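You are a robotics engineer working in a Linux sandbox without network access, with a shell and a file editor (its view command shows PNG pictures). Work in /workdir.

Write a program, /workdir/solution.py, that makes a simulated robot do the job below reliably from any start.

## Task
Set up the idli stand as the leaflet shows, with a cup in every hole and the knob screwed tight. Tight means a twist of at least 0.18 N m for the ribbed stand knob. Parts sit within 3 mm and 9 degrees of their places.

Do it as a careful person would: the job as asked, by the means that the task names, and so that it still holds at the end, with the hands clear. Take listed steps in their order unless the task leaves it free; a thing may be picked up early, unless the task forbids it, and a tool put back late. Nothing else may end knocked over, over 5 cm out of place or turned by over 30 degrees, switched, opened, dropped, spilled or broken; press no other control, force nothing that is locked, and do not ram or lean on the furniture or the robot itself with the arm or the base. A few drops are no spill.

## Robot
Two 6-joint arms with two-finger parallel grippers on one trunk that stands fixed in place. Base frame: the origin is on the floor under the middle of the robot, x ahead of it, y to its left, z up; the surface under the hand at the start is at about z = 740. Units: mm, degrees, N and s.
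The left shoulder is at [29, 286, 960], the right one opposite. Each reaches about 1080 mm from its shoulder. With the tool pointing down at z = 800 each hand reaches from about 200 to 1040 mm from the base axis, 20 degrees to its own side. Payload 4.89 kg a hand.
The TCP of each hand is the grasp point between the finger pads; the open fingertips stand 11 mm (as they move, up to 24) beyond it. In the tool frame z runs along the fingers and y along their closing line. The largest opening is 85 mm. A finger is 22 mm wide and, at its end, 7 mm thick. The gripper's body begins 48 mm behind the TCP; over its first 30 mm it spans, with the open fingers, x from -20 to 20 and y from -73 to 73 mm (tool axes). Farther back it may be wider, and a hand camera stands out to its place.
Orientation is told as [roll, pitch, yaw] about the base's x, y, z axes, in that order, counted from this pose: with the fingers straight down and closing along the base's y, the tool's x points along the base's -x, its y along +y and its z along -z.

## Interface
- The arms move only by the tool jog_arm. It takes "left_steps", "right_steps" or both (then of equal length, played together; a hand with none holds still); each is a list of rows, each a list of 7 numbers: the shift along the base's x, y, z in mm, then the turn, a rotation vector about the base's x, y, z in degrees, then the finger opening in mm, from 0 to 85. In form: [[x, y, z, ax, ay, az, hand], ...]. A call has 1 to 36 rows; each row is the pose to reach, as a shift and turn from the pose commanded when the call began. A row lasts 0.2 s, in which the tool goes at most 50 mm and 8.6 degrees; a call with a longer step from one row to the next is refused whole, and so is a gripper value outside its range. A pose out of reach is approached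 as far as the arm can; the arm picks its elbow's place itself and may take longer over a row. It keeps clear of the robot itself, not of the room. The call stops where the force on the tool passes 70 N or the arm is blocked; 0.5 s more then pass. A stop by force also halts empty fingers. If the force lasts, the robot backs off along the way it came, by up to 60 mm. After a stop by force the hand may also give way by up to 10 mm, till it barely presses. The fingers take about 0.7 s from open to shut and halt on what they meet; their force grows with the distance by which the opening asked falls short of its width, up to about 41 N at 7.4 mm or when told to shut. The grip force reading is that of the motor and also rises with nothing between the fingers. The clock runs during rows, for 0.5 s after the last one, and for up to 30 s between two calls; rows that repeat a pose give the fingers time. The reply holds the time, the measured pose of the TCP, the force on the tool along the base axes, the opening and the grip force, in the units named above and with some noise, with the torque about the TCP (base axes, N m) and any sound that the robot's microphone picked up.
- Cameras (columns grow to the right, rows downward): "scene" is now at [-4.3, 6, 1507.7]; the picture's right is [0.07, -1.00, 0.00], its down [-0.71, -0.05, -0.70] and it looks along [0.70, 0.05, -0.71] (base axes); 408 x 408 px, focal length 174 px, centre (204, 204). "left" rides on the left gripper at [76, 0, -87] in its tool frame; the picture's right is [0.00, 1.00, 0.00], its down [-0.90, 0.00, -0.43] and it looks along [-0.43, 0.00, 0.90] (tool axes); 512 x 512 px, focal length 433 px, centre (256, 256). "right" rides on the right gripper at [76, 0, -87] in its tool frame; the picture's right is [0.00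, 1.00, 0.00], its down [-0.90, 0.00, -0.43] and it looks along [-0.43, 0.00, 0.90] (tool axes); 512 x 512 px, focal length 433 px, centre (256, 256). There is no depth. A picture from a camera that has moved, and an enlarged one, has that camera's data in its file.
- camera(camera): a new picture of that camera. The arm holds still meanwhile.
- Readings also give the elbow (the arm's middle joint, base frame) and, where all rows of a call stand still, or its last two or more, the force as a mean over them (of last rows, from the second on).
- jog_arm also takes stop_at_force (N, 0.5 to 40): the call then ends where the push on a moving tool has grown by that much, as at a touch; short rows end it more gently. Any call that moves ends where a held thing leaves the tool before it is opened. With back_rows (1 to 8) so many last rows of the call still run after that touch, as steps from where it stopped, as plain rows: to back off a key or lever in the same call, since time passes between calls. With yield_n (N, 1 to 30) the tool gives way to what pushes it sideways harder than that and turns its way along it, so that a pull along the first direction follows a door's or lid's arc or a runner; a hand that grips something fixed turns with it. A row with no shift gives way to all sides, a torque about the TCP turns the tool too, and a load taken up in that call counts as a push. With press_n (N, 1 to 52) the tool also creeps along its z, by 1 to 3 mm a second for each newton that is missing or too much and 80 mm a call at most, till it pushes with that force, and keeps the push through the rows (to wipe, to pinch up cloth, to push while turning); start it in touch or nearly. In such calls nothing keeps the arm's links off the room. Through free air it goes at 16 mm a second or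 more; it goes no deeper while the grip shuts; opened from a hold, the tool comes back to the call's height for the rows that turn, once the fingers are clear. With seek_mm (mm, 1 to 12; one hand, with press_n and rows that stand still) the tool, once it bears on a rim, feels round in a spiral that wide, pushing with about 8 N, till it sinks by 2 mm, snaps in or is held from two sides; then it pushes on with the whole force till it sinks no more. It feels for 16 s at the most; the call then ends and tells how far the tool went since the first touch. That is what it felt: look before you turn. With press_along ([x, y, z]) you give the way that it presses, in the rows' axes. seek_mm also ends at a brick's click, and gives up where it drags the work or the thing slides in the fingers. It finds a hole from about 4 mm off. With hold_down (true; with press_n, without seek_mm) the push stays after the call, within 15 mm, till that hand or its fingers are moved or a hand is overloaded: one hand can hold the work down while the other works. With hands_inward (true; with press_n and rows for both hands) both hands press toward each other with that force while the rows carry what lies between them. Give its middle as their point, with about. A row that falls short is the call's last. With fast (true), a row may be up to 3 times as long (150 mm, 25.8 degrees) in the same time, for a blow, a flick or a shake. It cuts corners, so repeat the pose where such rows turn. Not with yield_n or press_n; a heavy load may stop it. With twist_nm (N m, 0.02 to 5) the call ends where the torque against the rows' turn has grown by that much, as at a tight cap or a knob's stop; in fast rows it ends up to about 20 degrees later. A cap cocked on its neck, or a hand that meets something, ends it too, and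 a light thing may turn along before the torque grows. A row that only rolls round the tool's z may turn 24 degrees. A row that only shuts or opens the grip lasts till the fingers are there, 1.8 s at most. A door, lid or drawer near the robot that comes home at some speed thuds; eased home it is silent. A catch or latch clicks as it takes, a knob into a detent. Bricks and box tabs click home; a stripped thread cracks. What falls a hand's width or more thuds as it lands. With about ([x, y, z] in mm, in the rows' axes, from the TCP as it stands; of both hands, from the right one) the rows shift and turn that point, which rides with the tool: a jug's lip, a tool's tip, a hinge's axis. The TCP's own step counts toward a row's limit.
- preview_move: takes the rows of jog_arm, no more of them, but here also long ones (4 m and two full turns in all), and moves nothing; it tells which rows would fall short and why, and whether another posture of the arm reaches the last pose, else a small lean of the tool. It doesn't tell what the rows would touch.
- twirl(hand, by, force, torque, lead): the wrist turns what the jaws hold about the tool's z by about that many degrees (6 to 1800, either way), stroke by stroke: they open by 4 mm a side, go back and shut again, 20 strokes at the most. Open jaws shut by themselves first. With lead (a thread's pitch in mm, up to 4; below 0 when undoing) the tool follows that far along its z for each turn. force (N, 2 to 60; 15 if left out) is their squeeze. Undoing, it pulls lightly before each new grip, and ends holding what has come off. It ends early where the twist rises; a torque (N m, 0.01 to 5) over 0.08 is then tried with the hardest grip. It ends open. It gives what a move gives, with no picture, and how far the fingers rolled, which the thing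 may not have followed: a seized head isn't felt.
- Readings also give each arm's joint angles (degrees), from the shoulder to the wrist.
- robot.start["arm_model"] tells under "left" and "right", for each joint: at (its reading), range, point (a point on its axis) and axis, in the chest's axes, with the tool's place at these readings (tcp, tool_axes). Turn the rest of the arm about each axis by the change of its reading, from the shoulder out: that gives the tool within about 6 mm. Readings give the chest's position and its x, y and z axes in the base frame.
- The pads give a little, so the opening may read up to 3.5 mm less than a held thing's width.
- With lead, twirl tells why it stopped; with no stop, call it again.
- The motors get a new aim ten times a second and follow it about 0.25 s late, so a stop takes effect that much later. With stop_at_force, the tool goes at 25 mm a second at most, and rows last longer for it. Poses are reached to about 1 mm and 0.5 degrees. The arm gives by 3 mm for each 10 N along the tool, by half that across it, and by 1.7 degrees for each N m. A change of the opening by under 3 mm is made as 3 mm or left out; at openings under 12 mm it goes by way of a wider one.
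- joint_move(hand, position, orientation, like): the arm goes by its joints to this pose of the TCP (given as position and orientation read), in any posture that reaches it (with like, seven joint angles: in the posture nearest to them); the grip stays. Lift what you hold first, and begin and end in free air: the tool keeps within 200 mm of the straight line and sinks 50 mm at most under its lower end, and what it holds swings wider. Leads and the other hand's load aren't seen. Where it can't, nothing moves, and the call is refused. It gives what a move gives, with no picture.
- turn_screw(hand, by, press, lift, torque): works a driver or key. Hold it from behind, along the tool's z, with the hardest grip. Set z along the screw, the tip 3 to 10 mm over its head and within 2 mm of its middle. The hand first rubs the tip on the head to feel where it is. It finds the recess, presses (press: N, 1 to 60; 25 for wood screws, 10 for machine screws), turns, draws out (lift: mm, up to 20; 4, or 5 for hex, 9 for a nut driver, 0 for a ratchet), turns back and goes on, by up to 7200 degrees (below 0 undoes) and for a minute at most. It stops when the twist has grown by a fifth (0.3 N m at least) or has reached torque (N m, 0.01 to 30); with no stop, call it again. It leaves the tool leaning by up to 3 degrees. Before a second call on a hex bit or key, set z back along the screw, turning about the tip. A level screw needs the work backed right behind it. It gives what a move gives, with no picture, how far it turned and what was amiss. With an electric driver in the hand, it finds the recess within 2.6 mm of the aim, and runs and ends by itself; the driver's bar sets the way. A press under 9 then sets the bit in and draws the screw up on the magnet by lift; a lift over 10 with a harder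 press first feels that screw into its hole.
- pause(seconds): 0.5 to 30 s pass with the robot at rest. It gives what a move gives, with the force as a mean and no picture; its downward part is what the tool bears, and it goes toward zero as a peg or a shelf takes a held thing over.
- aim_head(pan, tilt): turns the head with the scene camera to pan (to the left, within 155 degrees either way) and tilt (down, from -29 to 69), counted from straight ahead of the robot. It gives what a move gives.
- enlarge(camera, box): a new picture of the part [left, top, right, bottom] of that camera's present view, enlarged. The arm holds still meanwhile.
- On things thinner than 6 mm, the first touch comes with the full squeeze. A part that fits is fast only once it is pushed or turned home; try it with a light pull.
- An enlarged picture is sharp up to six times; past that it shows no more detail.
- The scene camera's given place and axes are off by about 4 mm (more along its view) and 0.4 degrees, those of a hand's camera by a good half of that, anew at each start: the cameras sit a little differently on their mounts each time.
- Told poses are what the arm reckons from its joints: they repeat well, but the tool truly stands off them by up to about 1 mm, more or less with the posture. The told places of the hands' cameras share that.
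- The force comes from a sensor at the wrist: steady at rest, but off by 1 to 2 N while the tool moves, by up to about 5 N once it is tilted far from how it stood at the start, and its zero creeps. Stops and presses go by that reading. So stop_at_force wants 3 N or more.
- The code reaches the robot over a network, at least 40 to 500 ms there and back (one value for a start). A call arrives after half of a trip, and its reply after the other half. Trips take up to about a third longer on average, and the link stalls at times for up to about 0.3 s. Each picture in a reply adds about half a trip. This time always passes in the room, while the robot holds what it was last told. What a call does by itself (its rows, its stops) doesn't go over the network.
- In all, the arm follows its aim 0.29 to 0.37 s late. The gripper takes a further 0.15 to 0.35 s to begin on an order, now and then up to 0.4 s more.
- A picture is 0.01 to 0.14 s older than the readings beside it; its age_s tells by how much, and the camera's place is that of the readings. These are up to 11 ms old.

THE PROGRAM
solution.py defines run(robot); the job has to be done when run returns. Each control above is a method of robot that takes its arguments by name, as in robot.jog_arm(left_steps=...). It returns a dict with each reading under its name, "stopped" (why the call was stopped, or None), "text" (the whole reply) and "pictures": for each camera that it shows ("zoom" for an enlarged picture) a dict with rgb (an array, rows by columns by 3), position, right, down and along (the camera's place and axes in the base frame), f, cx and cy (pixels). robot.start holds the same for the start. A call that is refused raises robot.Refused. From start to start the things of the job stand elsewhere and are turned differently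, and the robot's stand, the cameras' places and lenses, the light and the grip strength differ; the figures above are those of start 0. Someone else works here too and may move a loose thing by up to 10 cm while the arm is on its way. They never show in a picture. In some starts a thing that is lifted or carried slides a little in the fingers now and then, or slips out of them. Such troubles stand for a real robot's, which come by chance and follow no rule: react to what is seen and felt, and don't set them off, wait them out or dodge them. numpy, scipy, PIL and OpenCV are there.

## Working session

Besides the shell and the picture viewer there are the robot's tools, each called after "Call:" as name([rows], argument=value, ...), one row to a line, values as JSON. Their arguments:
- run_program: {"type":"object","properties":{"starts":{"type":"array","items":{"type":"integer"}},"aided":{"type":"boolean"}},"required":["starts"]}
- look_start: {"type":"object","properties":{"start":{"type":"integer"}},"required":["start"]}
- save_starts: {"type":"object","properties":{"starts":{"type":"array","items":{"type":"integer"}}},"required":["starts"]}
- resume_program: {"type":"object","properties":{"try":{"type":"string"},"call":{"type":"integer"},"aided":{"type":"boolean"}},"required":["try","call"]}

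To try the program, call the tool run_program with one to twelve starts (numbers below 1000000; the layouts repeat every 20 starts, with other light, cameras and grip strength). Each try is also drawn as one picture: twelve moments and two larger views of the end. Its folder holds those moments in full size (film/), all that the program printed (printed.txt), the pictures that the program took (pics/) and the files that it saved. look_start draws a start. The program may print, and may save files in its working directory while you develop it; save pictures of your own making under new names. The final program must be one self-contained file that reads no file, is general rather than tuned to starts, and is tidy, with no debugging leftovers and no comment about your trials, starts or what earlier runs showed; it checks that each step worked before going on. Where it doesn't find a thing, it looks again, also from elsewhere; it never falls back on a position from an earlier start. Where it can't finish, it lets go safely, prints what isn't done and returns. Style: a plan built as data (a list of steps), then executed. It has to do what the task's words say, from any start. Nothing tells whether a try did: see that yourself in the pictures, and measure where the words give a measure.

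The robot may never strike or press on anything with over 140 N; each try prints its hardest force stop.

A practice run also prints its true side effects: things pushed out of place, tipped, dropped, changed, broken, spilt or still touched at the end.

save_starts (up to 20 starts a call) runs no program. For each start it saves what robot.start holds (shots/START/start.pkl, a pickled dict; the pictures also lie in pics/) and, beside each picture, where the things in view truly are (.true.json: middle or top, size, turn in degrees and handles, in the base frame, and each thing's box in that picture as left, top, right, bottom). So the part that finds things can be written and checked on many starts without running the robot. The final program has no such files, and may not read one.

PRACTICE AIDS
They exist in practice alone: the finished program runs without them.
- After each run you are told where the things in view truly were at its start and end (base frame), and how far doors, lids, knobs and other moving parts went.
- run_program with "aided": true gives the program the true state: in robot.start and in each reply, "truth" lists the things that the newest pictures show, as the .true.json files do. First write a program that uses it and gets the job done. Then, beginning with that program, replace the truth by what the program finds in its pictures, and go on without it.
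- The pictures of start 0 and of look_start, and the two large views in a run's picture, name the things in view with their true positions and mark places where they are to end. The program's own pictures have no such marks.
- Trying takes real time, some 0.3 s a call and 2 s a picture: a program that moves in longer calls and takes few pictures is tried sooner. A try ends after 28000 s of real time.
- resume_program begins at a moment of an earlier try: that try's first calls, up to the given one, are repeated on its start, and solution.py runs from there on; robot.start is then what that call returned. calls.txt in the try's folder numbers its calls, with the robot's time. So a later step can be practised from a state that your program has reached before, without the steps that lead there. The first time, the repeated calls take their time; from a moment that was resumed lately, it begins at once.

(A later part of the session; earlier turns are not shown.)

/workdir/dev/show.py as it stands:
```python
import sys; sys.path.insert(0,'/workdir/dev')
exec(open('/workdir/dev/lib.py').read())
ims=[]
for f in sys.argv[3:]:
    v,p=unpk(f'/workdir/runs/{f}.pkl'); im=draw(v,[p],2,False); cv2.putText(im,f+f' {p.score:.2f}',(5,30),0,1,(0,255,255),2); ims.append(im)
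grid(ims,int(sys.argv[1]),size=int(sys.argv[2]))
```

Call:
run_program(starts=[0,2,6,15], aided=true)

```text
start 0: the program ran to its end; ended at 2094 s after 701 calls; force stops 0; side effects: none; picture: runs/014_start0/film.png
truly, at the start (base frame, mm): idli stand foot middle [735.0, 50.0, 821.0], turned -12.0 degrees; black spacer middle [810.0, 405.0, 756.0], turned 90.0 degrees; four-hole steamer plate middle [618.0, 440.0, 755.0], turned -90.0 degrees; idli cup middle [577.0, -111.0, 757.0], turned -86.0 degrees; idli cup middle [583.0, -197.0, 757.0], turned -86.0 degrees; idli cup middle [589.0, -282.0, 757.0], turned -86.0 degrees; idli cup middle [594.0, -368.0, 757.0], turned -86.0 degrees; four-hole steamer plate middle [618.0, 256.0, 755.0], turned -90.0 degrees; idli cup middle [663.0, -105.0, 757.0], turned -86.0 degrees; idli cup middle [669.0, -191.0, 757.0], turned -86.0 degrees; idli cup middle [863.0, -192.0, 753.0], turned -153.0 degrees; idli cup middle [680.0, -363.0, 757.0], turned -86.0 degrees; black spacer middle [956.0, 305.0, 752.0], turned 63.0 degrees; four-hole steamer plate middle [802.0, 256.0, 755.0], turned -90.0 degrees; idli cup middle [855.0, -82.0, 753.0], turned 56.0 degrees; idli cup middle [679.0, -287.0, 757.0], turned 43.0 degrees
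truly, at the end (base frame, mm): idli stand foot middle [736.0, 50.0, 821.0], turned -12.0 degrees; black spacer middle [736.0, 50.0, 810.0], turned 55.0 degrees; four-hole steamer plate middle [736.0, 50.0, 833.0], turned -102.0 degrees; idli cup middle [762.0, 11.0, 874.0], turned 24.0 degrees; idli cup middle [710.0, 90.0, 874.0], turned 32.0 degrees; four-hole steamer plate middle [736.0, 50.0, 787.0], turned -101.0 degrees; idli cup middle [697.0, 25.0, 874.0], turned 124.0 degrees; idli cup middle [775.0, 76.0, 874.0], turned -67.0 degrees; idli cup middle [698.0, 24.0, 782.0], turned -18.0 degrees; black spacer middle [736.0, 50.0, 856.0], turned 91.0 degrees; four-hole steamer plate middle [736.0, 50.0, 879.0], turned -101.0 degrees; idli cup middle [710.0, 89.0, 828.0], turned 50.0 degrees; idli cup middle [697.0, 25.0, 828.0], turned 75.0 degrees; ribbed stand knob middle [736.0, 50.0, 906.0], turned 21.0 degrees
slide plate 1 down the rod: the plate is not where it was seen
slide plate 3 down the rod: the plate has slipped out of the left hand
screw the knob tight: the knob is not tight
screw the knob tight: the knob is not tight
screw the knob tight: the knob is not tight
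screw the knob tight: the knob is not tight
screw the knob tight: the knob is not tight
screw the knob tight: the knob is not tight
Not done: screw the knob tight; draw the hands clear

start 2: the program ran to its end; ended at 1760 s after 645 calls; force stops 0; side effects: none; picture: runs/014_start2/film.png
truly, at the start (base frame, mm): idli stand foot middle [697.0, 223.0, 821.0], turned -83.0 degrees; four-hole steamer plate middle [621.0, 585.0, 755.0], turned -90.0 degrees; idli cup middle [593.0, 56.0, 757.0], turned -86.0 degrees; idli cup middle [599.0, -29.0, 757.0], turned -86.0 degrees; idli cup middle [605.0, -115.0, 757.0], turned -86.0 degrees; idli cup middle [610.0, -201.0, 757.0], turned -86.0 degrees; black spacer middle [921.0, 511.0, 752.0], turned -151.0 degrees; four-hole steamer plate middle [621.0, 401.0, 755.0], turned -90.0 degrees; idli cup middle [679.0, 62.0, 757.0], turned -86.0 degrees; idli cup middle [720.0, -31.0, 757.0], turned -28.0 degrees; idli cup middle [690.0, -110.0, 757.0], turned -86.0 degrees; idli cup middle [696.0, -195.0, 757.0], turned -86.0 degrees; four-hole steamer plate middle [812.0, 392.0, 755.0], turned -6.0 degrees; idli cup middle [759.0, 77.0, 757.0], turned -53.0 degrees; idli cup middle [853.0, -119.0, 755.0], turned 150.0 degrees; idli cup middle [776.0, -104.0, 757.0], turned -86.0 degrees
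truly, at the end (base frame, mm): idli stand foot middle [697.0, 222.0, 821.0], turned -83.0 degrees; four-hole steamer plate middle [697.0, 222.0, 833.0], turned -84.0 degrees; idli cup middle [726.0, 258.0, 874.0], turned -50.0 degrees; black spacer middle [697.0, 222.0, 856.0], turned -144.0 degrees; four-hole steamer plate middle [697.0, 222.0, 787.0], turned -84.0 degrees; idli cup middle [668.0, 184.0, 874.0], turned 9.0 degrees; idli cup middle [661.0, 250.0, 874.0], turned -87.0 degrees; idli cup middle [668.0, 186.0, 828.0], turned -50.0 degrees; four-hole steamer plate middle [697.0, 222.0, 879.0], turned 7.0 degrees; idli cup middle [734.0, 192.0, 874.0], turned -67.0 degrees; idli cup middle [660.0, 250.0, 782.0], turned 157.0 degrees; idli cup middle [661.0, 250.0, 828.0], turned -80.0 degrees; idli cup middle [668.0, 185.0, 782.0], turned -51.0 degrees; ribbed stand knob middle [697.0, 222.0, 906.0], turned 145.0 degrees; tier tray middle [713.0, 493.0, 747.0], turned -90.0 degrees
screw the knob tight: the knob is not tight
screw the knob tight: the knob is not tight
screw the knob tight: the knob is not tight
screw the knob tight: the knob is not tight
screw the knob tight: the knob is not tight
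screw the knob tight: the knob is not tight
Not done: screw the knob tight; draw the hands clear

start 6: the program ran to its end; ended at 2043 s after 824 calls; force stops 0; side effects: none; picture: runs/014_start6/film.png
truly, at the start (base frame, mm): idli stand foot middle [804.0, 172.0, 821.0], turned 76.0 degrees; black spacer middle [928.0, 491.0, 756.0], turned -159.0 degrees; four-hole steamer plate middle [671.0, 535.0, 755.0], turned -90.0 degrees; idli cup middle [642.0, 27.0, 757.0], turned -94.0 degrees; idli cup middle [635.0, -59.0, 757.0], turned -94.0 degrees; idli cup middle [628.0, -145.0, 757.0], turned -94.0 degrees; idli cup middle [622.0, -230.0, 757.0], turned -94.0 degrees; black spacer middle [810.0, 531.0, 756.0], turned -168.0 degrees; four-hole steamer plate middle [671.0, 351.0, 755.0], turned -90.0 degrees; idli cup middle [727.0, 20.0, 757.0], turned -94.0 degrees; idli cup middle [800.0, -71.0, 757.0], turned -19.0 degrees; idli cup middle [965.0, -186.0, 753.0], turned -20.0 degrees; idli cup middle [708.0, -237.0, 757.0], turned -94.0 degrees; four-hole steamer plate middle [855.0, 351.0, 755.0], turned -90.0 degrees; idli cup middle [813.0, 14.0, 757.0], turned -94.0 degrees; idli cup middle [908.0, -68.0, 753.0], turned -70.0 degrees
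truly, at the end (base frame, mm): idli stand foot middle [805.0, 172.0, 821.0], turned 77.0 degrees; black spacer middle [805.0, 172.0, 810.0], turned 177.0 degrees; four-hole steamer plate middle [805.0, 172.0, 833.0], turned -107.0 degrees; idli cup middle [830.0, 133.0, 874.0], turned -108.0 degrees; idli cup middle [780.0, 212.0, 874.0], turned -107.0 degrees; black spacer middle [804.0, 172.0, 764.0], turned 168.0 degrees; four-hole steamer plate middle [805.0, 172.0, 787.0], turned -103.0 degrees; idli cup middle [764.0, 150.0, 828.0], turned -1.0 degrees; idli cup middle [782.0, 214.0, 828.0], turned -130.0 degrees; four-hole steamer plate middle [805.0, 172.0, 879.0], turned -103.0 degrees; idli cup middle [766.0, 148.0, 874.0], turned -88.0 degrees; idli cup middle [764.0, 147.0, 782.0], turned -51.0 degrees; idli cup middle [845.0, 196.0, 874.0], turned 117.0 degrees; ribbed stand knob middle [805.0, 172.0, 906.0], turned -8.0 degrees
set cup 1 into plate 1: the fingers did not close on the cup
set cup 2 into plate 1: the cup cannot be seated as it is held
set cup 3 into plate 1: the cup cannot be seated as it is held
set cup 4 into plate 1: the cup cannot be seated as it is held
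check the cups of plate 1: the cup cannot be seated as it is held
screw the knob tight: the stand is not where it was
screw the knob tight: the stand is not where it was
screw the knob tight: the knob is not tight
screw the knob tight: the knob is not tight
screw the knob tight: the knob is not tight
screw the knob tight: the stand is not where it was
Not done: screw the knob tight; draw the hands clear

start 15: the program ran to its end; ended at 1833 s after 652 calls; force stops 0; side effects: none; picture: runs/014_start15/film.png
truly, at the start (base frame, mm): idli stand foot middle [834.0, 95.0, 821.0], turned 165.0 degrees; black spacer middle [1023.0, 430.0, 752.0], turned -74.0 degrees; four-hole steamer plate middle [660.0, 487.0, 755.0], turned -92.0 degrees; idli cup middle [652.0, -48.0, 757.0], turned -90.0 degrees; idli cup middle [652.0, -134.0, 757.0], turned -90.0 degrees; idli cup middle [652.0, -220.0, 757.0], turned -90.0 degrees; idli cup middle [652.0, -306.0, 757.0], turned -90.0 degrees; black spacer middle [995.0, 339.0, 752.0], turned 119.0 degrees; four-hole steamer plate middle [653.0, 303.0, 755.0], turned -92.0 degrees; idli cup middle [738.0, -48.0, 757.0], turned -90.0 degrees; idli cup middle [738.0, -134.0, 757.0], turned -90.0 degrees; idli cup middle [817.0, -148.0, 757.0], turned 77.0 degrees; idli cup middle [738.0, -306.0, 757.0], turned -90.0 degrees; black spacer middle [814.0, 445.0, 756.0], turned -75.0 degrees; four-hole steamer plate middle [837.0, 296.0, 755.0], turned -92.0 degrees; idli cup middle [824.0, -48.0, 757.0], turned -90.0 degrees
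truly, at the end (base frame, mm): idli stand foot middle [835.0, 96.0, 821.0], turned 164.0 degrees; black spacer middle [835.0, 96.0, 856.0], turned -108.0 degrees; four-hole steamer plate middle [835.0, 97.0, 833.0], turned -106.0 degrees; idli cup middle [812.0, 138.0, 874.0], turned -96.0 degrees; black spacer middle [835.0, 96.0, 810.0], turned 124.0 degrees; four-hole steamer plate middle [834.0, 97.0, 787.0], turned -105.0 degrees; idli cup middle [857.0, 57.0, 874.0], turned -116.0 degrees; idli cup middle [876.0, 120.0, 874.0], turned 90.0 degrees; idli cup middle [793.0, 74.0, 828.0], turned -63.0 degrees; black spacer middle [835.0, 96.0, 764.0], turned -101.0 degrees; four-hole steamer plate middle [834.0, 97.0, 879.0], turned -106.0 degrees; idli cup middle [793.0, 75.0, 874.0], turned -86.0 degrees; idli cup middle [793.0, 73.0, 782.0], turned 28.0 degrees; idli cup middle [811.0, 138.0, 828.0], turned -135.0 degrees; ribbed stand knob middle [835.0, 96.0, 906.0], turned -47.0 degrees
screw the knob tight: the knob is not tight
screw the knob tight: the knob is not tight
screw the knob tight: the knob is not tight
screw the knob tight: the knob is not tight
screw the knob tight: the knob is not tight
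screw the knob tight: the knob is not tight
Not done: screw the knob tight; draw the hands clear
```

```bash
cd /workdir; grep -h END runs/014*/log.txt; sed -n '/STEP set the knob/,+50p' runs/014_start2/log.txt | cut -c1-330
```

```text
[701 t2094] END real 2827 cpu 405
[652 t1833] END real 2689 cpu 367
[645 t1760] END real 2562 cpu 379
[824 t2043] END real 2822 cpu 491
[473 t1059] STEP set the knob on the rod's thread cpu 209
[483 t1094]   sight_rod foot [696.1 221.4 740. ] y7.3 tilt0.0 s0.30 err [-0.9 -1.6  0.5] tilt 0 dyaw 0.3 moved [-0.5  0.3]
[483 t1094]  take left knob [963.6 548.5 740. ] score 17.1 lean 20 yaw -20
[486 t1102]   locate spacer [964.4 549.6 740.9] y0.0 tilt0.0 s0.17  moved [0.8 1.1 0.9]
[486 t1102]   locate knob [965.8 549.5 738.5] y0.0 tilt0.0 s0.45  moved [ 2.3  1.  -1.5]
[493 t1117]   measure_held knob [695.5 220.5 916.8] y17.5 tilt1.2 s0.43  slid [-1.  -1.7  1.9] spun -0.0 w30.0
[494 t1117]   fit_stand foot [696.8 220.5 740. ] y7.3 tilt0.0 s0.37 err [-0.2 -2.5  0.5] tilt 0 dyaw 0.3 moved [ 0.7 -0.9]
[499 t1131]    > stopped in row 9 (left hand): touch [692.4, 222.6, 934.3] F [0.9, 0.3, -0.2] M [0.04, 0.05, -0.02] w 30.0
[499 t1131]   lower over seat [ 0.5 -0.3 -2.1]
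[502 t1134]   inspect True knob [696.1 220.8 895.8] y17.3 tilt0.2 s0.43  off [-0.   0.3 -2.2]
[502 t1134] STEP screw the knob tight cpu 219
[506 t1209]    > fingers rolled: 1050.0 [696.3, 222.0, 931.9] F [-0.2, 0.2, -0.4] M [-0.04, -0.01, 0.0] w 43.2
[506 t1209]    > strokes: 7 [696.3, 222.0, 931.9] F [-0.2, 0.2, -0.4] M [-0.04, -0.01, 0.0] w 43.2
[507 t1273]    > fingers rolled: 900.0 [696.3, 222.4, 931.3] F [0.1, 0.4, -0.2] M [-0.05, 0.01, 0.0] w 43.9
[507 t1273]    > strokes: 6 [696.3, 222.4, 931.3] F [0.1, 0.4, -0.2] M [-0.05, 0.01, 0.0] w 43.9
[508 t1308]    > fingers rolled: 203.0 [696.5, 222.4, 931.1] F [0.0, 0.8, -0.5] M [-0.11, 0.01, -0.01] w 43.9
[508 t1308]    > strokes: 4 [696.5, 222.4, 931.1] F [0.0, 0.8, -0.5] M [-0.11, 0.01, -0.01] w 43.9
[508 t1308]    > stopped: the twist at the wrist rose to the torque asked for [696.5, 222.4, 931.1] F [0.0, 0.8, -0.5] M [-0.11, 0.01, -0.01] w 43.9
[512 t1318]    > stopped in row 13 (left hand): the torque grew by the amount asked; the commanded pose is now the measured one [696.4, 221.9, 931.5] F [0.5, 1.4, 1.1] M [-0.06, 0.01, -0.31] w 29.5
[517 t1326]   fit_stand foot [696.3 220.5 739.7] y6.9 tilt0.0 s0.32 err [-0.7 -1.5  0.2] tilt 0 dyaw -0.1 moved [ 0.2 -0.1]
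[517 t1326]   inspect True knob [695.5 220.9 890.1] y6.9 tilt0.6 s0.47  off [-1.   0.5  0.4]
[517 t1326] TROUBLE the knob is not tight
[525 t1339]   find_stand foot [695.4 220.7 740. ] y-83.4 tilt0.0 s0.39 err [-1.6 -1.3  0.5] tilt 0 dyaw -0.4
[525 t1339]   detect 
[529 t1367]   fit_stand foot [696.9 221.  739.1] y-83.2 tilt0.0 s0.42 err [-0.1 -1.  -0.4] tilt 0 dyaw -0.2 moved [1.5 0.3]
[529 t1367]   inspect True knob [695.4 221.4 890.8] y-83.2 tilt0.7 s0.50  off [-1.7  0.5 -6.4]
[533 t1397]    > fingers rolled: 0.0 [697.4, 222.0, 928.7] F [-0.2, 0.2, -0.5] M [-0.04, -0.04, 0.02] w 43.9
[533 t1397]    > strokes: 2 [697.4, 222.0, 928.7] F [-0.2, 0.2, -0.5] M [-0.04, -0.04, 0.02] w 43.9
[533 t1397]    > stopped: the twist at the wrist rose to the torque asked for [697.4, 222.0, 928.7] F [-0.2, 0.2, -0.5] M [-0.04, -0.04, 0.02] w 43.9
[537 t1403]    > stopped in row 3 (left hand): the torque grew by the amount asked; the commanded pose is now the measured one [696.8, 221.9, 928.6] F [0.0, 0.8, -0.1] M [0.02, -0.07, -0.32] w 29.5
[542 t1410]   fit_stand foot [696.4 220.5 739.7] y-83.1 tilt0.0 s0.34 err [-0.6 -1.5  0.2] tilt 0 dyaw -0.1 moved [-0.5 -0.5]
[542 t1410]   inspect True knob [695.4 220.9 890.2] y-83.1 tilt0.6 s0.50  off [-1.2  0.5  0.5]
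[542 t1410] TROUBLE the knob is not tight
[550 t1424]   find_stand foot [695.5 220.6 740. ] y-83.3 tilt0.0 s0.38 err [-1.5 -1.4  0.5] tilt 0 dyaw -0.3
[550 t1424]   detect 
[554 t1451]   fit_stand foot [697.  220.5 739.2] y-83.1 tilt0.0 s0.42 err [ 0.  -1.5 -0.3] tilt 0 dyaw -0.1 moved [ 1.5 -0.1]
[554 t1451]   inspect True knob [697.1 220.8 888.5] y-83.1 tilt0.4 s0.50  off [-0.1  0.3 -8.7]
[559 t1485]    > fingers rolled: 0.0 [697.1, 221.6, 926.4] F [-0.4, 0.5, -0.2] M [-0.07, -0.06, 0.01] w 43.9
[559 t1485]    > strokes: 2 [697.1, 221.6, 926.4] F [-0.4, 0.5, -0.2] M [-0.07, -0.06, 0.01] w 43.9
[559 t1485]    > stopped: the twist at the wrist rose to the torque asked for [697.1, 221.6, 926.4] F [-0.4, 0.5, -0.2] M [-0.07, -0.06, 0.01] w 43.9
[563 t1491]    > stopped in row 3 (left hand): the torque grew by the amount asked; the commanded pose is now the measured one [697.4, 221.7, 926.3] F [-0.9, 1.3, 1.1] M [-0.07, 0.01, -0.27] w 29.5
[568 t1498]   fit_stand foot [696.4 220.3 739.5] y-83.0 tilt0.0 s0.37 err [-0.6 -1.7  0. ] tilt 0 dyaw -0.0 moved [-0.6 -0.3]
[568 t1498]   inspect True knob [695.2 220.7 890.1] y-83.0 tilt0.4 s0.49  off [-1.3  0.4  0.6]
[568 t1498] TROUBLE the knob is not tight
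[576 t1511]   find_stand foot [695.6 220.4 740. ] y-173.3 tilt0.0 s0.37 err [-1.4 -1.6  0.5] tilt 0 dyaw -0.3
[576 t1511]   detect 
[580 t1540]   fit_stand foot [697.  220.7 739.1] y-173.1 tilt0.0 s0.42 err [-0.  -1.3 -0.4] tilt 0 dyaw -0.1 moved [1.4 0.3]
[580 t1540]   inspect True knob [695.5 221.1 890.6] y-173.1 tilt1.0 s0.51  off [-1.7  0.4 -6.5]
[585 t1571]    > fingers rolled: 0.0 [697.3, 221.4, 928.4] F [-0.1, 0.4, -0.3] M [-0.07, -0.02, 0.02] w 43.9
[585 t1571]    > strokes: 2 [697.3, 221.4, 928.4] F [-0.1, 0.4, -0.3] M [-0.07, -0.02, 0.02] w 43.9
[585 t1571]    > stopped: the twist at the wrist rose to the torque asked for [697.3, 221.4, 928.4] F [-0.1, 0.4, -0.3] M [-0.07, -0.02, 0.02] w 43.9
```

```bash
cd /workdir; grep -n "twirl" runs/014_start2/calls.txt | head -5 | cut -c1-300; n=$(grep -n "twist_nm" runs/014_start2/calls.txt | head -1 | cut -d: -f1); sed -n "$((n-8)),$((n+3))p" runs/014_start2/calls.txt | cut -c1-260; cat runs/014_start2/printed.txt | head
```

```text
506:506 1209.4 s twirl
507:507 1273.1 s twirl
508:508 1308.5 s twirl
533:533 1397.4 s twirl
559:559 1485.1 s twirl
screw the knob tight: the knob is not tight
screw the knob tight: the knob is not tight
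screw the knob tight: the knob is not tight
screw the knob tight: the knob is not tight
screw the knob tight: the knob is not tight
screw the knob tight: the knob is not tight
Not done: screw the knob tight; draw the hands clearsed: invalid option -- '8'
Usage: sed [OPTION]... {script-only-if-no-other-script} [input-file]...

  -n, --quiet, --silent
                 suppress automatic printing of pattern space
      --debug
                 annotate program execution
  -e script, --expression=script
                 add the script to the commands to be executed
  -f script-file, --file=script-file
                 add the contents of script-file to the commands to be executed
  --follow-symlinks
                 follow symlinks when processing in place
  -i[SUFFIX], --in-place[=SUFFIX]
                 edit files in place (makes backup if SUFFIX supplied)
  -l N, --line-length=N
                 specify the desired line-wrap length for the 'l' command
  --posix
                 disable all GNU extensions.
  -E, -r, --regexp-extended
                 use extended regular expressions in the script
                 (for portability use POSIX -E).
  -s, --separate
                 consider files as separate rather than as a single,
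                 continuous long stream.
      --sandbox
                 operate in sandbox mode (disable e/r/w commands).
  -u, --unbuffered
                 load minimal amounts of data from the input files and flush
                 the output buffers more often
  -z, --null-data
                 separate lines by NUL characters
      --help     display this help and exit
      --version  output version information and exit

If no -e, --expression, -f, or --file option is given, then the first
non-option argument is taken as the sed script to interpret.  All
remaining arguments are names of input files; if no input files are
specified, then the standard input is read.

GNU sed home page: <https://www.gnu.org/software/sed/>.
General help using GNU software: <https://www.gnu.org/gethelp/>.
```

```bash
cd /workdir; for r in runs/00[3-8]_start0; do echo == $r; grep -n "twist\|twirl\|spin" $r/solution.py | head -12 | cut -c1-200; done; tail -40 runs/008_start0/printed.txt | cut -c1-260
```

```text
== runs/003_start0
== runs/004_start0
== runs/005_start0
== runs/006_start0
== runs/007_start0
53:        r=b.up(robot.twirl(hand=h,by=1440,lead=1.0,torque=0.3)); extra(r); b.show(h); print([k for k in r if not k.startswith(('left_','right_'))])
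55:        if 'twist' in r['text']: break
== runs/008_start0
57:    extra(b.up(robot.jog_arm(left_steps=[[0,0,0,0,0,-2*i,0] for i in range(1,20)],press_n=25,twist_nm=0.8))); b.show(h)
left 377.1 [735.5, 50.2, 935.9] [-0.1, 0.3, -17.2] F [-0.2, 0.0, 0.8] M [0.04, -0.02, -0.01] w 28.7 g 41.1
left 379.4 [735.5, 50.3, 935.9] [-0.1, 0.3, -20.7] F [-0.2, -0.1, 0.4] M [0.04, -0.11, 0.31] w 28.7 g 40.4
left 381.6 [735.4, 50.3, 935.9] [-0.1, 0.3, -24.8] F [-0.1, 0.0, 0.3] M [0.01, -0.06, 0.23] w 28.7 g 40.7
left 383.9 [735.3, 50.4, 935.9] [-0.1, 0.3, -28.7] F [0.0, -0.3, 0.3] M [0.05, -0.04, 0.25] w 28.7 g 41.0
left 386.2 [735.9, 50.7, 935.9] [-0.1, 0.4, -33.1] F [-2.1, 1.7, 0.4] M [0.03, -0.01, 0.09] w 28.7 g 40.8
   T idli stand foot [736.0, 50.0, 821.0] -25.0 0 [740.0, 903.0]
left 389.1 [736.0, 50.6, 935.9] [-0.1, 0.3, -36.9] F [0.2, -1.0, 0.2] M [0.08, -0.02, 0.2] w 28.7 g 40.4
left 391.3 [736.0, 50.7, 935.9] [-0.1, 0.3, -40.8] F [-0.4, -0.5, 0.8] M [0.08, -0.04, 0.25] w 28.7 g 41.1
left 393.6 [735.9, 51.0, 935.9] [-0.1, 0.3, -44.7] F [-0.2, 0.3, 0.2] M [0.03, -0.09, 0.23] w 28.7 g 41.0
left 395.9 [735.9, 50.2, 936.0] [-0.1, 0.3, -49.0] F [-1.5, -2.1, 0.3] M [0.03, -0.07, 0.16] w 28.7 g 41.0
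   T idli stand foot [736.0, 50.0, 821.0] -38.0 0 [740.0, 903.0]
left 398.8 [736.1, 50.6, 936.0] [-0.1, 0.3, -52.7] F [0.5, 1.0, 0.6] M [0.08, -0.06, 0.23] w 28.7 g 40.6
left 401.1 [736.0, 50.3, 936.0] [-0.1, 0.3, -56.7] F [-0.5, -1.2, 0.7] M [0.09, -0.01, 0.2] w 28.7 g 41.0
left 403.3 [736.0, 50.5, 936.1] [-0.1, 0.3, -60.7] F [-0.4, -1.0, 0.3] M [0.1, -0.01, 0.22] w 28.7 g 41.1
left 405.6 [736.0, 50.6, 936.1] [-0.1, 0.3, -64.7] F [-0.3, -0.5, 0.4] M [0.11, 0.0, 0.25] w 28.7 g 40.7
   T idli stand foot [736.0, 50.0, 821.0] -52.0 0 [740.0, 903.0]
left 408.5 [736.0, 50.6, 936.1] [-0.1, 0.3, -69.0] F [0.5, -0.4, 0.2] M [0.05, 0.0, 0.21] w 28.7 g 40.8
left 410.8 [735.9, 50.5, 936.1] [-0.1, 0.3, -72.5] F [-0.5, -0.4, 0.5] M [0.0, -0.04, 0.28] w 28.7 g 40.5
   > left joints allow a turn about the tool's z of: [120.0, -230.0]
left 412.4 [736.0, 50.5, 936.1] [-0.1, 0.2, -72.7] F [-3.9, 1.8, 23.5] M [0.06, 0.22, 0.19] w 28.7 g 41.1
   > left joints allow a turn about the tool's z of: [80.0, -260.0]
left 419.7 [735.8, 49.1, 934.2] [0.3, 0.1, -110.2] F [-4.2, -1.6, 25.0] M [0.12, 0.14, 0.52] w 29.0 g 41.1
   T idli stand foot [736.0, 50.0, 821.0] -59.0 0 [740.0, 903.0]
```

```bash
cd /workdir; for s in 0 6 15; do echo == $s; grep -A200 "STEP screw" runs/014_start$s/log.txt | grep "stopped\|rolled\|TROUBLE\|fit_stand\|inspect" | head -16 | cut -c1-250; done; ls runs/014_start2/pics | tail -30 | head -12; python3 - <<'E'
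import json,glob
f=sorted(glob.glob('/workdir/runs/014_start2/pics/*.json'))
print(f[-3:])
E
```

```text
== 0
[560 t1484]    > fingers rolled: 1050.0 [735.7, 50.1, 931.2] F [0.1, -0.5, 0.6] M [0.09, 0.03, 0.01] w 42.2
[561 t1548]    > fingers rolled: 900.0 [735.4, 50.2, 930.6] F [-0.2, -0.9, 0.4] M [0.15, -0.02, 0.01] w 42.9
[562 t1584]    > fingers rolled: 200.0 [735.5, 50.4, 930.5] F [0.1, -0.9, 0.4] M [0.15, 0.01, -0.03] w 44.6
[562 t1584]    > stopped: the twist at the wrist rose to the torque asked for [735.5, 50.4, 930.5] F [0.1, -0.9, 0.4] M [0.15, 0.01, -0.03] w 44.6
[566 t1593]    > stopped in row 6 (left hand): the torque grew by the amount asked; the commanded pose is now the measured one [736.9, 49.4, 930.0] F [0.2, -0.4, 1.2] M [0.13, -0.07, -0.04] w 30.0
[571 t1602]   fit_stand foot [736.5  50.7 739.7] y-11.9 tilt0.0 s0.30 err [1.5 0.7 0.2] tilt 0 dyaw 1.1 moved [-0.5  0.8]
[571 t1602]   inspect True knob [736.3  50.  889.4] y-11.9 tilt0.3 s0.48  off [-0.1 -0.7 -0.3]
[571 t1602] TROUBLE the knob is not tight
[583 t1650]   fit_stand foot [737.3  50.1 739.8] y-12.0 tilt0.0 s0.40 err [2.3 0.1 0.3] tilt 0 dyaw 1.0 moved [ 1.9 -1.2]
[583 t1650]   inspect True knob [736.5  49.9 890. ] y-12.0 tilt0.5 s0.50  off [-0.9 -0.2 -7.9]
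[588 t1686]    > fingers rolled: 0.0 [737.0, 49.4, 927.2] F [-0.5, -0.6, 0.8] M [0.12, -0.07, 0.01] w 42.9
[588 t1686]    > stopped: the twist at the wrist rose to the torque asked for [737.0, 49.4, 927.2] F [-0.5, -0.6, 0.8] M [0.12, -0.07, 0.01] w 42.9
[592 t1694]    > stopped in row 3 (left hand): the torque grew by the amount asked; the commanded pose is now the measured one [736.7, 49.6, 927.3] F [0.1, -1.3, 1.5] M [0.08, 0.01, -0.28] w 29.7
[597 t1702]   fit_stand foot [736.9  50.4 739.7] y-11.9 tilt0.0 s0.32 err [1.9 0.4 0.2] tilt 0 dyaw 1.1 moved [-0.4  0.3]
[597 t1702]   inspect True knob [736.7  49.8 889.5] y-11.9 tilt0.2 s0.48  off [-0.2 -0.7 -0.2]
[597 t1702] TROUBLE the knob is not tight
== 6
[687 t1536]    > fingers rolled: 1050.0 [804.0, 172.7, 931.5] F [0.6, 0.8, -0.4] M [-0.1, 0.07, 0.02] w 42.9
[688 t1600]    > fingers rolled: 900.0 [804.4, 172.6, 929.0] F [0.0, 0.7, 0.1] M [-0.09, 0.0, 0.03] w 43.5
[689 t1635]    > fingers rolled: 204.0 [804.5, 172.5, 929.4] F [0.5, 0.6, 0.6] M [-0.07, 0.08, 0.01] w 43.2
[689 t1635]    > stopped: the twist at the wrist rose to the torque asked for [804.5, 172.5, 929.4] F [0.5, 0.6, 0.6] M [-0.07, 0.08, 0.01] w 43.2
[693 t1641]    > stopped in row 3 (left hand): the torque grew by the amount asked; the commanded pose is now the measured one [804.4, 172.3, 929.3] F [-3.8, 0.5, 2.4] M [-0.13, 0.02, -0.02] w 29.6
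[698 t1648] TROUBLE the stand is not where it was
[698 t1648]   fit_stand foot [803.9 174.2 739.6] y-13.3 tilt0.0 s0.25 err [-0.1  2.2  0.1] tilt 0 dyaw 0.7 moved [-0.8  0.6]
[710 t1684]   fit_stand foot [804.1 174.5 739.3] y-13.4 tilt0.0 s0.32 err [ 0.1  2.5 -0.2] tilt 0 dyaw 0.6 moved [ 1.7 -0.3]
[710 t1684]   inspect True knob [804.3 173.9 888.5] y-13.4 tilt0.3 s0.50  off [ 0.1 -0.5 -8.9]
[714 t1712]    > fingers rolled: 0.0 [803.4, 172.8, 926.0] F [0.5, 1.1, 0.2] M [-0.14, 0.07, 0.03] w 44.0
[714 t1712]    > stopped: the twist at the wrist rose to the torque asked for [803.4, 172.8, 926.0] F [0.5, 1.1, 0.2] M [-0.14, 0.07, 0.03] w 44.0
[718 t1717]    > stopped in row 3 (left hand): the torque grew by the amount asked; the commanded pose is now the measured one [803.9, 173.0, 926.3] F [-4.4, 0.2, 3.0] M [-0.05, -0.04, -0.18] w 29.6
[723 t1724] TROUBLE the stand is not where it was
[723 t1724]   fit_stand foot [803.1 174.3 739.9] y-13.3 tilt0.0 s0.26 err [-0.9  2.3  0.4] tilt 0 dyaw 0.7 moved [-1.  -0.1]
[735 t1758]   fit_stand foot [803.9 174.  739.7] y-13.5 tilt0.0 s0.35 err [-0.1  2.   0.2] tilt 0 dyaw 0.5 moved [ 1.1 -1.1]
[735 t1758]   inspect True knob [803.2 174.  890.2] y-13.5 tilt0.4 s0.48  off [-0.8  0.1 -7.5]
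== 15
[510 t1254]    > fingers rolled: 1050.0 [833.6, 96.1, 931.3] F [0.5, 0.4, -0.2] M [-0.04, 0.06, 0.02] w 42.9
[511 t1318]    > fingers rolled: 900.0 [833.6, 96.4, 930.1] F [0.2, 0.4, -0.2] M [-0.03, 0.02, 0.02] w 43.3
[512 t1354]    > fingers rolled: 200.0 [834.4, 96.4, 929.9] F [0.2, 0.5, -0.3] M [-0.05, 0.02, 0.04] w 44.0
[512 t1354]    > stopped: the twist at the wrist rose to the torque asked for [834.4, 96.4, 929.9] F [0.2, 0.5, -0.3] M [-0.05, 0.02, 0.04] w 44.0
[516 t1364]    > stopped in row 11 (left hand): the torque grew by the amount asked; the commanded pose is now the measured one [835.2, 96.3, 928.8] F [1.4, 0.1, 1.0] M [-0.1, 0.09, -0.27] w 30.0
[521 t1372]   fit_stand foot [835.   98.2 739.6] y-16.4 tilt0.0 s0.31 err [1.  2.2 0.1] tilt 0 dyaw -0.4 moved [-0.6  0.5]
[521 t1372]   inspect True knob [834.5  97.7 890. ] y-16.4 tilt0.6 s0.52  off [-0.6 -0.4  0.4]
[521 t1372] TROUBLE the knob is not tight
[533 t1412]   fit_stand foot [835.4  97.5 739.7] y163.3 tilt0.0 s0.40 err [1.4 1.5 0.2] tilt 0 dyaw -0.7 moved [-0.3  0.1]
[533 t1412]   inspect True knob [835.7  96.9 889.1] y163.3 tilt0.7 s0.48  off [ 0.2 -0.5 -8.5]
[538 t1447]    > fingers rolled: 0.0 [835.5, 96.1, 926.7] F [0.2, 0.3, 0.1] M [-0.01, 0.02, 0.03] w 44.0
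[538 t1447]    > stopped: the twist at the wrist rose to the torque asked for [835.5, 96.1, 926.7] F [0.2, 0.3, 0.1] M [-0.01, 0.02, 0.03] w 44.0
[542 t1453]    > stopped in row 3 (left hand): the torque grew by the amount asked; the commanded pose is now the measured one [835.3, 96.3, 927.0] F [0.8, 0.3, 2.7] M [-0.06, 0.07, -0.31] w 29.6
[547 t1461]   fit_stand foot [835.1  98.5 739.8] y163.6 tilt0.0 s0.35 err [0.1 2.5 0.3] tilt 0 dyaw -1.4 moved [-0.3  0.9]
[547 t1461]   inspect True knob [834.4  98.  890.3] y163.6 tilt0.7 s0.50  off [-0.8 -0.4  0.5]
[547 t1461] TROUBLE the knob is not tight
635_zoom.json
635_zoom.png
639_zoom.json
639_zoom.png
653_zoom.json
653_zoom.png
659_scene.json
659_scene.png
660_zoom.json
660_zoom.png
661_zoom.json
661_zoom.png
['/workdir/runs/014_start2/pics/687_zoom.json', '/workdir/runs/014_start2/pics/691_zoom.json', '/workdir/runs/014_start2/pics/704_zoom.json']
```

```bash
cd /workdir; grep -B9 -A3 "TROUBLE" runs/014_start0/log.txt | head -60 | cut -c1-230; echo; sed -n '/STEP set cup 1 into plate 1/,/STEP set cup 3 into plate 1/p' runs/014_start6/log.txt | cut -c1-230
```

```text
[52 t136]   fit_stand foot [735.6  50.2 739.9] y-12.5 tilt0.0 s0.45 err [0.6 0.2 0.4] tilt 0 dyaw -0.5 moved [-1.3  0.1]
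[59 t158]    > stopped in row 7 (left hand): touch [728.1, 53.6, 786.3] F [-0.1, 0.1, 1.6] M [-0.05, 0.02, -0.03] w 22.4
[59 t158]   lower over seat [ 0.6 -0.3  0.6]
[62 t162]   inspect True spacer [737.8  49.9 751.6] y-32.5 tilt0.3 s0.54 err [ 1.8 -0.1 -0.4] tilt 0 off [ 1.1  0.2 -0.4]
[62 t162] STEP slide plate 1 down the rod cpu 19
[72 t179]   rod [-12.    1.3] err [ 1.7 -0.3  0.5] tilt 0 dyaw 0.0
[72 t179]   sight_rod foot [736.9  50.  740.3] y-12.0 tilt0.0 s0.55 err [ 1.9 -0.   0.8] tilt 0 dyaw 0.0 moved [0.2 0.2]
[72 t179]  take left plate [616.7 439.7 744. ] score 16.8 lean 37 yaw 10
[75 t187]   locate plate [623.  433.6 755. ] y-5.7 tilt0.0 s0.09  moved [ 6.3 -6.1 11. ]
[75 t187] TROUBLE the plate is not where it was seen
[83 t206]   find_stand foot [734.9  51.2 740. ] y-12.0 tilt0.0 s0.51 err [-0.1  1.2  0.5] tilt 0 dyaw 0.0
[83 t206]   detect p(618,256)0.69 p(802,257)0.65 p(711,436)0.62 c(670,-190)0.61 c(762,-270)0.57 c(865,-190)0.56 c(591,-281)0.54 c(683,-361)0.54 c(579,-110)0.54 c(681,-286)0.53 c(664,-104)0.53 c(585,-196)0.53 c(857,-80)0.52 c(597,-
[87 t225]   fit_stand foot [736.6  50.5 739.4] y-12.0 tilt0.0 s0.46 err [ 1.6  0.5 -0.1] tilt 0 dyaw 0.0 moved [ 1.7 -0.8]
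--
[368 t911]   fit_stand foot [737.6  49.8 739.3] y-12.0 tilt0.0 s0.42 err [ 2.6 -0.2 -0.2] tilt 0 dyaw 0.0 moved [ 0.7 -0.1]
[375 t931]    > stopped in row 8 (left hand): touch [727.5, 53.2, 878.6] F [-0.2, -0.4, 1.8] M [0.04, 0.07, 0.01] w 22.8
[375 t931]   lower over seat [ 0.  -1.2  0.4]
[378 t934]   inspect True spacer [737.3  49.2 843.6] y28.0 tilt0.8 s0.52 err [ 1.4 -0.8 -0.4] tilt 0 off [ 0.5 -0.9 -0.4]
[378 t934] STEP slide plate 3 down the rod cpu 146
[388 t951]   sight_rod foot [737.1  50.  739.9] y-12.0 tilt0.0 s0.50 err [ 2.1 -0.   0.4] tilt 0 dyaw 0.0 moved [ 0.1 -0.1]
[388 t951]  take left plate [802.  257.3 744. ] score 17.0 lean 37 yaw 0
[392 t964]   locate plate [803.2 255.8 743.6] y0.4 tilt0.0 s0.63 err [ 1.2 -0.2 -0.4] tilt 0 dyaw 0.4 moved [ 1.1 -1.5 -0.4]
[397 t975]    > stopped in row 5 (left hand): the held thing left the tool; the commanded pose is now the measured one [794.0, 255.7, 952.3] F [0.1, -0.4, 0.9] M [0.02, 0.08, -0.03] w 0.0
[397 t975] TROUBLE the plate has slipped out of the left hand
[405 t986]   find_stand foot [735.8  51.4 740. ] y-11.9 tilt0.0 s0.39 err [0.8 1.4 0.5] tilt 0 dyaw 0.1
[405 t986]   detect p(801,255)0.65 c(670,-190)0.60 c(664,-104)0.53 c(585,-196)0.53 c(579,-110)0.52 k(940,377)0.48
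[409 t1012]   fit_stand foot [737.4  50.  739.7] y-11.9 tilt0.0 s0.43 err [ 2.4 -0.   0.2] tilt 0 dyaw 0.1 moved [ 1.6 -1.4]
--
[560 t1484]    > strokes: 7 [735.7, 50.1, 931.2] F [0.1, -0.5, 0.6] M [0.09, 0.03, 0.01] w 42.2
[561 t1548]    > fingers rolled: 900.0 [735.4, 50.2, 930.6] F [-0.2, -0.9, 0.4] M [0.15, -0.02, 0.01] w 42.9
[561 t1548]    > strokes: 6 [735.4, 50.2, 930.6] F [-0.2, -0.9, 0.4] M [0.15, -0.02, 0.01] w 42.9
[562 t1584]    > fingers rolled: 200.0 [735.5, 50.4, 930.5] F [0.1, -0.9, 0.4] M [0.15, 0.01, -0.03] w 44.6
[562 t1584]    > strokes: 4 [735.5, 50.4, 930.5] F [0.1, -0.9, 0.4] M [0.15, 0.01, -0.03] w 44.6
[562 t1584]    > stopped: the twist at the wrist rose to the torque asked for [735.5, 50.4, 930.5] F [0.1, -0.9, 0.4] M [0.15, 0.01, -0.03] w 44.6
[566 t1593]    > stopped in row 6 (left hand): the torque grew by the amount asked; the commanded pose is now the measured one [736.9, 49.4, 930.0] F [0.2, -0.4, 1.2] M [0.13, -0.07, -0.04] w 30.0
[571 t1602]   fit_stand foot [736.5  50.7 739.7] y-11.9 tilt0.0 s0.30 err [1.5 0.7 0.2] tilt 0 dyaw 1.1 moved [-0.5  0.8]
[571 t1602]   inspect True knob [736.3  50.  889.4] y-11.9 tilt0.3 s0.48  off [-0.1 -0.7 -0.3]
[571 t1602] TROUBLE the knob is not tight
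[579 t1617]   find_stand foot [735.4  51.2 740. ] y-12.1 tilt0.0 s0.38 err [0.4 1.2 0.5] tilt 0 dyaw 0.9
[579 t1617]   detect 
[583 t1650]   fit_stand foot [737.3  50.1 739.8] y-12.0 tilt0.0 s0.40 err [2.3 0.1 0.3] tilt 0 dyaw 1.0 moved [ 1.9 -1.2]
[583 t1650]   inspect True knob [736.5  49.9 890. ] y-12.0 tilt0.5 s0.50  off [-0.9 -0.2 -7.9]
[588 t1686]    > fingers rolled: 0.0 [737.0, 49.4, 927.2] F [-0.5, -0.6, 0.8] M [0.12, -0.07, 0.01] w 42.9
[588 t1686]    > strokes: 2 [737.0, 49.4, 927.2] F [-0.5, -0.6, 0.8] M [0.12, -0.07, 0.01] w 42.9
[588 t1686]    > stopped: the twist at the wrist rose to the torque asked for [737.0, 49.4, 927.2] F [-0.5, -0.6, 0.8] M [0.12, -0.07, 0.01] w 42.9
[592 t1694]    > stopped in row 3 (left hand): the torque grew by the amount asked; the commanded pose is now the measured one [736.7, 49.6, 927.3] F [0.1, -1.3, 1.5] M [0.08, 0.01, -0.28] w 29.7
[597 t1702]   fit_stand foot [736.9  50.4 739.7] y-11.9 tilt0.0 s0.32 err [1.9 0.4 0.2] tilt 0 dyaw 1.1 moved [-0.4  0.3]
[597 t1702]   inspect True knob [736.7  49.8 889.5] y-11.9 tilt0.2 s0.48  off [-0.2 -0.7 -0.2]
[597 t1702] TROUBLE the knob is not tight
[605 t1717]   find_stand foot [735.6  51.3 740. ] y-12.0 tilt0.0 s0.38 err [0.6 1.3 0.5] tilt 0 dyaw 1.0
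[605 t1717]   detect 
[609 t1744]   fit_stand foot [737.4  50.2 739.8] y-12.0 tilt0.0 s0.40 err [2.4 0.2 0.3] tilt 0 dyaw 1.0 moved [ 1.8 -1. ]
[609 t1744]   inspect True knob [737.4  49.8 888.8] y-12.0 tilt0.4 s0.51  off [-0.1 -0.4 -9. ]
[613 t1777]    > fingers rolled: 0.0 [737.2, 49.6, 926.2] F [0.0, -0.9, 0.6] M [0.15, 0.02, 0.01] w 43.9
[613 t1777]    > strokes: 2 [737.2, 49.6, 926.2] F [0.0, -0.9, 0.6] M [0.15, 0.02, 0.01] w 43.9
[613 t1777]    > stopped: the twist at the wrist rose to the torque asked for [737.2, 49.6, 926.2] F [0.0, -0.9, 0.6] M [0.15, 0.02, 0.01] w 43.9
[617 t1783]    > stopped in row 3 (left hand): the torque grew by the amount asked; the commanded pose is now the measured one [737.1, 49.6, 926.3] F [-2.8, -2.5, 0.9] M [0.09, -0.05, -0.23] w 29.7
[622 t1792]   fit_stand foot [736.8  49.7 739.6] y-11.7 tilt0.0 s0.32 err [ 0.8 -0.3  0.1] tilt 0 dyaw 0.3 moved [-0.6 -0.5]
[622 t1792]   inspect True knob [736.2  49.7 889.8] y-11.7 tilt0.2 s0.47  off [-0.7 -0.1  0.2]
[622 t1792] TROUBLE the knob is not tight

[95 t192] STEP set cup 1 into plate 1 cpu 31
[95 t192]  take left cup [641.   27.4 744. ] score 14.1 lean 0 yaw -20
[99 t200]   locate cup [642.8  28.  743.9] y0.0 tilt0.0 s0.62 err [ 0.8  1.  -0.1] tilt 0 moved [ 1.9  0.6 -0.1]
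[104 t209] TROUBLE the fingers did not close on the cup
[112 t219]   find_stand foot [803.7 174.6 740. ] y-104.2 tilt0.0 s0.58 err [-0.3  2.6  0.5] tilt 0 dyaw -0.2
[112 t219]   detect p(855,354)0.63 p(668,536)0.63 c(796,-244)0.55 c(709,-163)0.52 c(814,15)0.51 c(628,-144)0.50 c(911,-67)0.50 c(635,-58)0.50 c(801,-69)0.49 c(709,-237)0.49 c(622,-231)0.49 c(969,-186)0.45 c(731,22)0.37 c(671,13)0.
[116 t237]   fit_stand foot [804.2 173.7 739.2] y-103.7 tilt0.0 s0.46 err [ 0.2  1.7 -0.3] tilt 0 dyaw 0.3 moved [ 0.5 -0.8]
[116 t237]   inspect False cup [828.9 145.7 765.3] y-102.9 tilt18.2 s0.23  off [-1.6  8.4 -3.6]
[116 t237]   inspect False cup [839.  190.6 763.8] y-103.7 tilt8.2 s0.27  off [-5.3 -5.9 -4.6]
[116 t237]   inspect False cup [766.1 214.7 763. ] y-104.8 tilt17.2 s0.23  off [-11.9  -2.5  -5.8]
[116 t237]   inspect False cup [748.8 151.9 764.9] y-104.1 tilt17.7 s0.17  off [-11.8   1.   -3.9]
[116 t237]  take right cup [ 968.8 -186.   740. ] score 14.4 lean 28 yaw 10
[120 t260]   locate cup [ 963.5 -185.7  739.9] y0.0 tilt0.0 s0.52 err [-1.5  0.3 -0.1] tilt 0 moved [-5.4  0.3 -0.1]
[127 t271]   measure_held cup [827.7 135.  808.8] y56.3 tilt0.3 s0.49 err [-1.3  0.1 -0.2] tilt 0 slid [ 0.6  0.5 -0.5] spun -0.0 w51.5
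[128 t271]   fit_stand foot [803.2 172.6 739.3] y-103.7 tilt0.0 s0.57 err [-0.8  0.6 -0.2] tilt 0 dyaw 0.3 moved [-1.  -1.1]
[133 t281]     nudge [-0.1 -0.7  0. ] F [-0.4  0.3 -0.2] at [825.8 122.7 809.5]
[134 t282]     nudge [-0.2 -0.7  0. ] F [ 0.1  0.5 -0.4] at [825.9 121.4 809.6]
[135 t284]    > stopped in row 7 (right hand): touch [825.6, 122.4, 804.1] F [-0.9, 1.0, 0.2] M [-0.1, -0.04, -0.04] w 51.5
[135 t284]   lower over seat [ 0.9 -1.6 -0.5]
[138 t287]   inspect True cup [828.4 132.6 768. ] y56.5 tilt0.2 s0.44 err [-1.6  0.5 -1. ] tilt 0 off [ 0.6 -0.  -0.3]
[138 t287] STEP set cup 2 into plate 1 cpu 59
[138 t287]  take left cup [671.1  12.6 744. ] score 13.8 lean 28 yaw 10
[142 t305]   locate cup [684.1  15.5 751.8] y-1.0 tilt18.7 s0.38 err [-2.7  1.8  2.1] tilt 27 moved [13.   3.   7.8]
[144 t311]   locate cup [688.2  13.9 750.2] y0.5 tilt26.5 s0.58 err [-0.6  1.2 -0.2] tilt 27 moved [ 4.1 -1.7 -1.6]
[151 t336]   measure_held cup [844.  197.2 809.7] y-103.3 tilt0.2 s0.56 err [-0.   1.2  0.7] tilt 0 slid [1.7 0.5 0.9] spun -0.0 w51.5
[154 t340]   measure_held cup [842.5 200.2 808.1] y-93.7 tilt0.2 s0.58 err [-0.5  1.2  0.1] tilt 0 slid [ 0.1  0.  -0.1] spun -0.0 w51.5
[157 t342]   measure_held cup [843.6 199.1 807.9] y-93.7 tilt0.2 s0.57 err [-0.4  1.1  0.9] tilt 0 slid [ 0.  -0.  -0.1] spun -0.0 w51.5
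[157 t342] TROUBLE the cup cannot be seated as it is held
[160 t349]   measure_held cup [670.9 352.2 782.9] y6.6 tilt0.2 s0.48 err [0.9 1.3 0.9] tilt 0 slid [-0.3  0.1  0.2] spun -0.0 w51.5
[162 t354]    > stopped in row 16 (left hand): touch [666.0, 351.0, 778.1] F [0.2, 0.9, -0.4] M [-0.16, 0.0, -0.05] w 51.5
[172 t365]   find_stand foot [803.1 174.7 740. ] y166.1 tilt0.0 s0.60 err [-0.9  2.7  0.5] tilt 0 dyaw 0.1
[172 t365]   detect p(855,354)0.63 p(668,536)0.63 c(796,-244)0.55 c(668,353)0.55 c(730,22)0.53 c(709,-163)0.52 c(814,15)0.51 c(635,-58)0.50 c(628,-144)0.50 c(911,-67)0.50 c(801,-69)0.50 c(709,-237)0.49 c(622,-231)0.49 s(1013,564)0
[176 t384]   fit_stand foot [803.3 174.2 739.5] y166.2 tilt0.0 s0.34 err [-0.7  2.2 -0. ] tilt 0 dyaw 0.2 moved [ 0.2 -0.5]
[176 t384]   inspect False cup [752.4 149.9 762.3] y166.9 tilt16.5 s0.20  off [-10.9   3.9  -6.7]
[176 t384]   inspect True cup [828.5 133.9 768.5] y166.4 tilt0.8 s0.46 err [-1.4  1.8 -0.5] tilt 0 off [ 0.9 -0.3  0.1]
[176 t384]   inspect False cup [838.3 188.4 764.9] y166.9 tilt16.3 s0.28  off [-5.2 -6.6 -4.1]
[176 t384]   inspect False cup [765.2 215.2 763.2] y167.7 tilt17.3 s0.24  off [-11.8  -2.5  -5.8]
[180 t400]   fit_stand foot [803.5 173.3 740.5] y166.3 tilt0.0 s0.45 err [-0.5  1.3  1. ] tilt 0 dyaw 0.3 moved [ 0.2 -0.9]
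[180 t400]   inspect False cup [753.7 140.4 764.2] y167.0 tilt15.7 s0.22  off [-9.9 -4.9 -5.7]
[180 t400] STEP set cup 3 into plate 1 cpu 98
```

```bash
cd /workdir; sed -n 96,105p runs/014_start6/calls.txt; grep -h "sight_rod" runs/014*/log.txt | awk '{for(i=1;i<=NF;i++) if($i~/^s0\./) printf "%s ",$i} END{print ""}'; grep -h "fit_stand" runs/014*/log.txt | awk '{for(i=1;i<=NF;i++) if($i~/^s0\./) printf "%s ",substr($i,3)} END{print ""}' | fold -w 200; python3 dev/show.py 4 400 014_start6/o099_loc_cup 014_start6/o142_loc_cup 014_start6/o144_loc_cup 014_start6/o698_fit_st 014_start2/o483_sight_ 014_start2/o483_sight_1 014_start2/o493_measur 014_start2/o517_inspec
```

```text
96 196.1 s jog_arm
97 199.0 s jog_arm
98 200.4 s jog_arm
99 200.5 s enlarge
100 202.2 s jog_arm
101 204.4 s jog_arm
102 206.3 s jog_arm
103 208.1 s jog_arm
104 209.4 s jog_arm
105 210.8 s jog_arm
s0.55 s0.55 s0.54 s0.58 s0.49 s0.52 s0.50 s0.50 s0.44 s0.60 s0.60 s0.55 s0.59 s0.53 s0.46 s0.51 s0.55 s0.56 s0.57 s0.47 s0.54 s0.51 s0.30 s0.50 s0.47 s0.50 s0.41 s0.45 s0.56 s0.34 
.37 .45 .46 .50 .51 .54 .47 .47 .43 .45 .46 .45 .42 .39 .37 .41 .42 .43 .36 .47 .45 .37 .41 .34 .37 .30 .40 .32 .40 .32 .40 .32 .40 .33 .40 .34 .40 .45 .57 .53 .50 .41 .47 .43 .44 .39 .47 .40 .34 .38 
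.38 .39 .39 .39 .37 .33 .36 .37 .39 .31 .40 .35 .39 .34 .39 .33 .38 .33 .39 .33 .46 .45 .56 .62 .49 .46 .48 .44 .44 .41 .47 .41 .40 .39 .41 .40 .37 .44 .39 .42 .40 .40 .37 .32 .42 .34 .42 .37 .42 .33 
.41 .33 .41 .34 .48 .36 .55 .46 .57 .34 .45 .34 .45 .34 .45 .46 .61 .47 .46 .42 .41 .39 .40 .43 .34 .31 .38 .37 .35 .33 .46 .36 .30 .32 .36 .39 .25 .32 .26 .35 .28 .34 .28 .34 .29 .34 .28 
```

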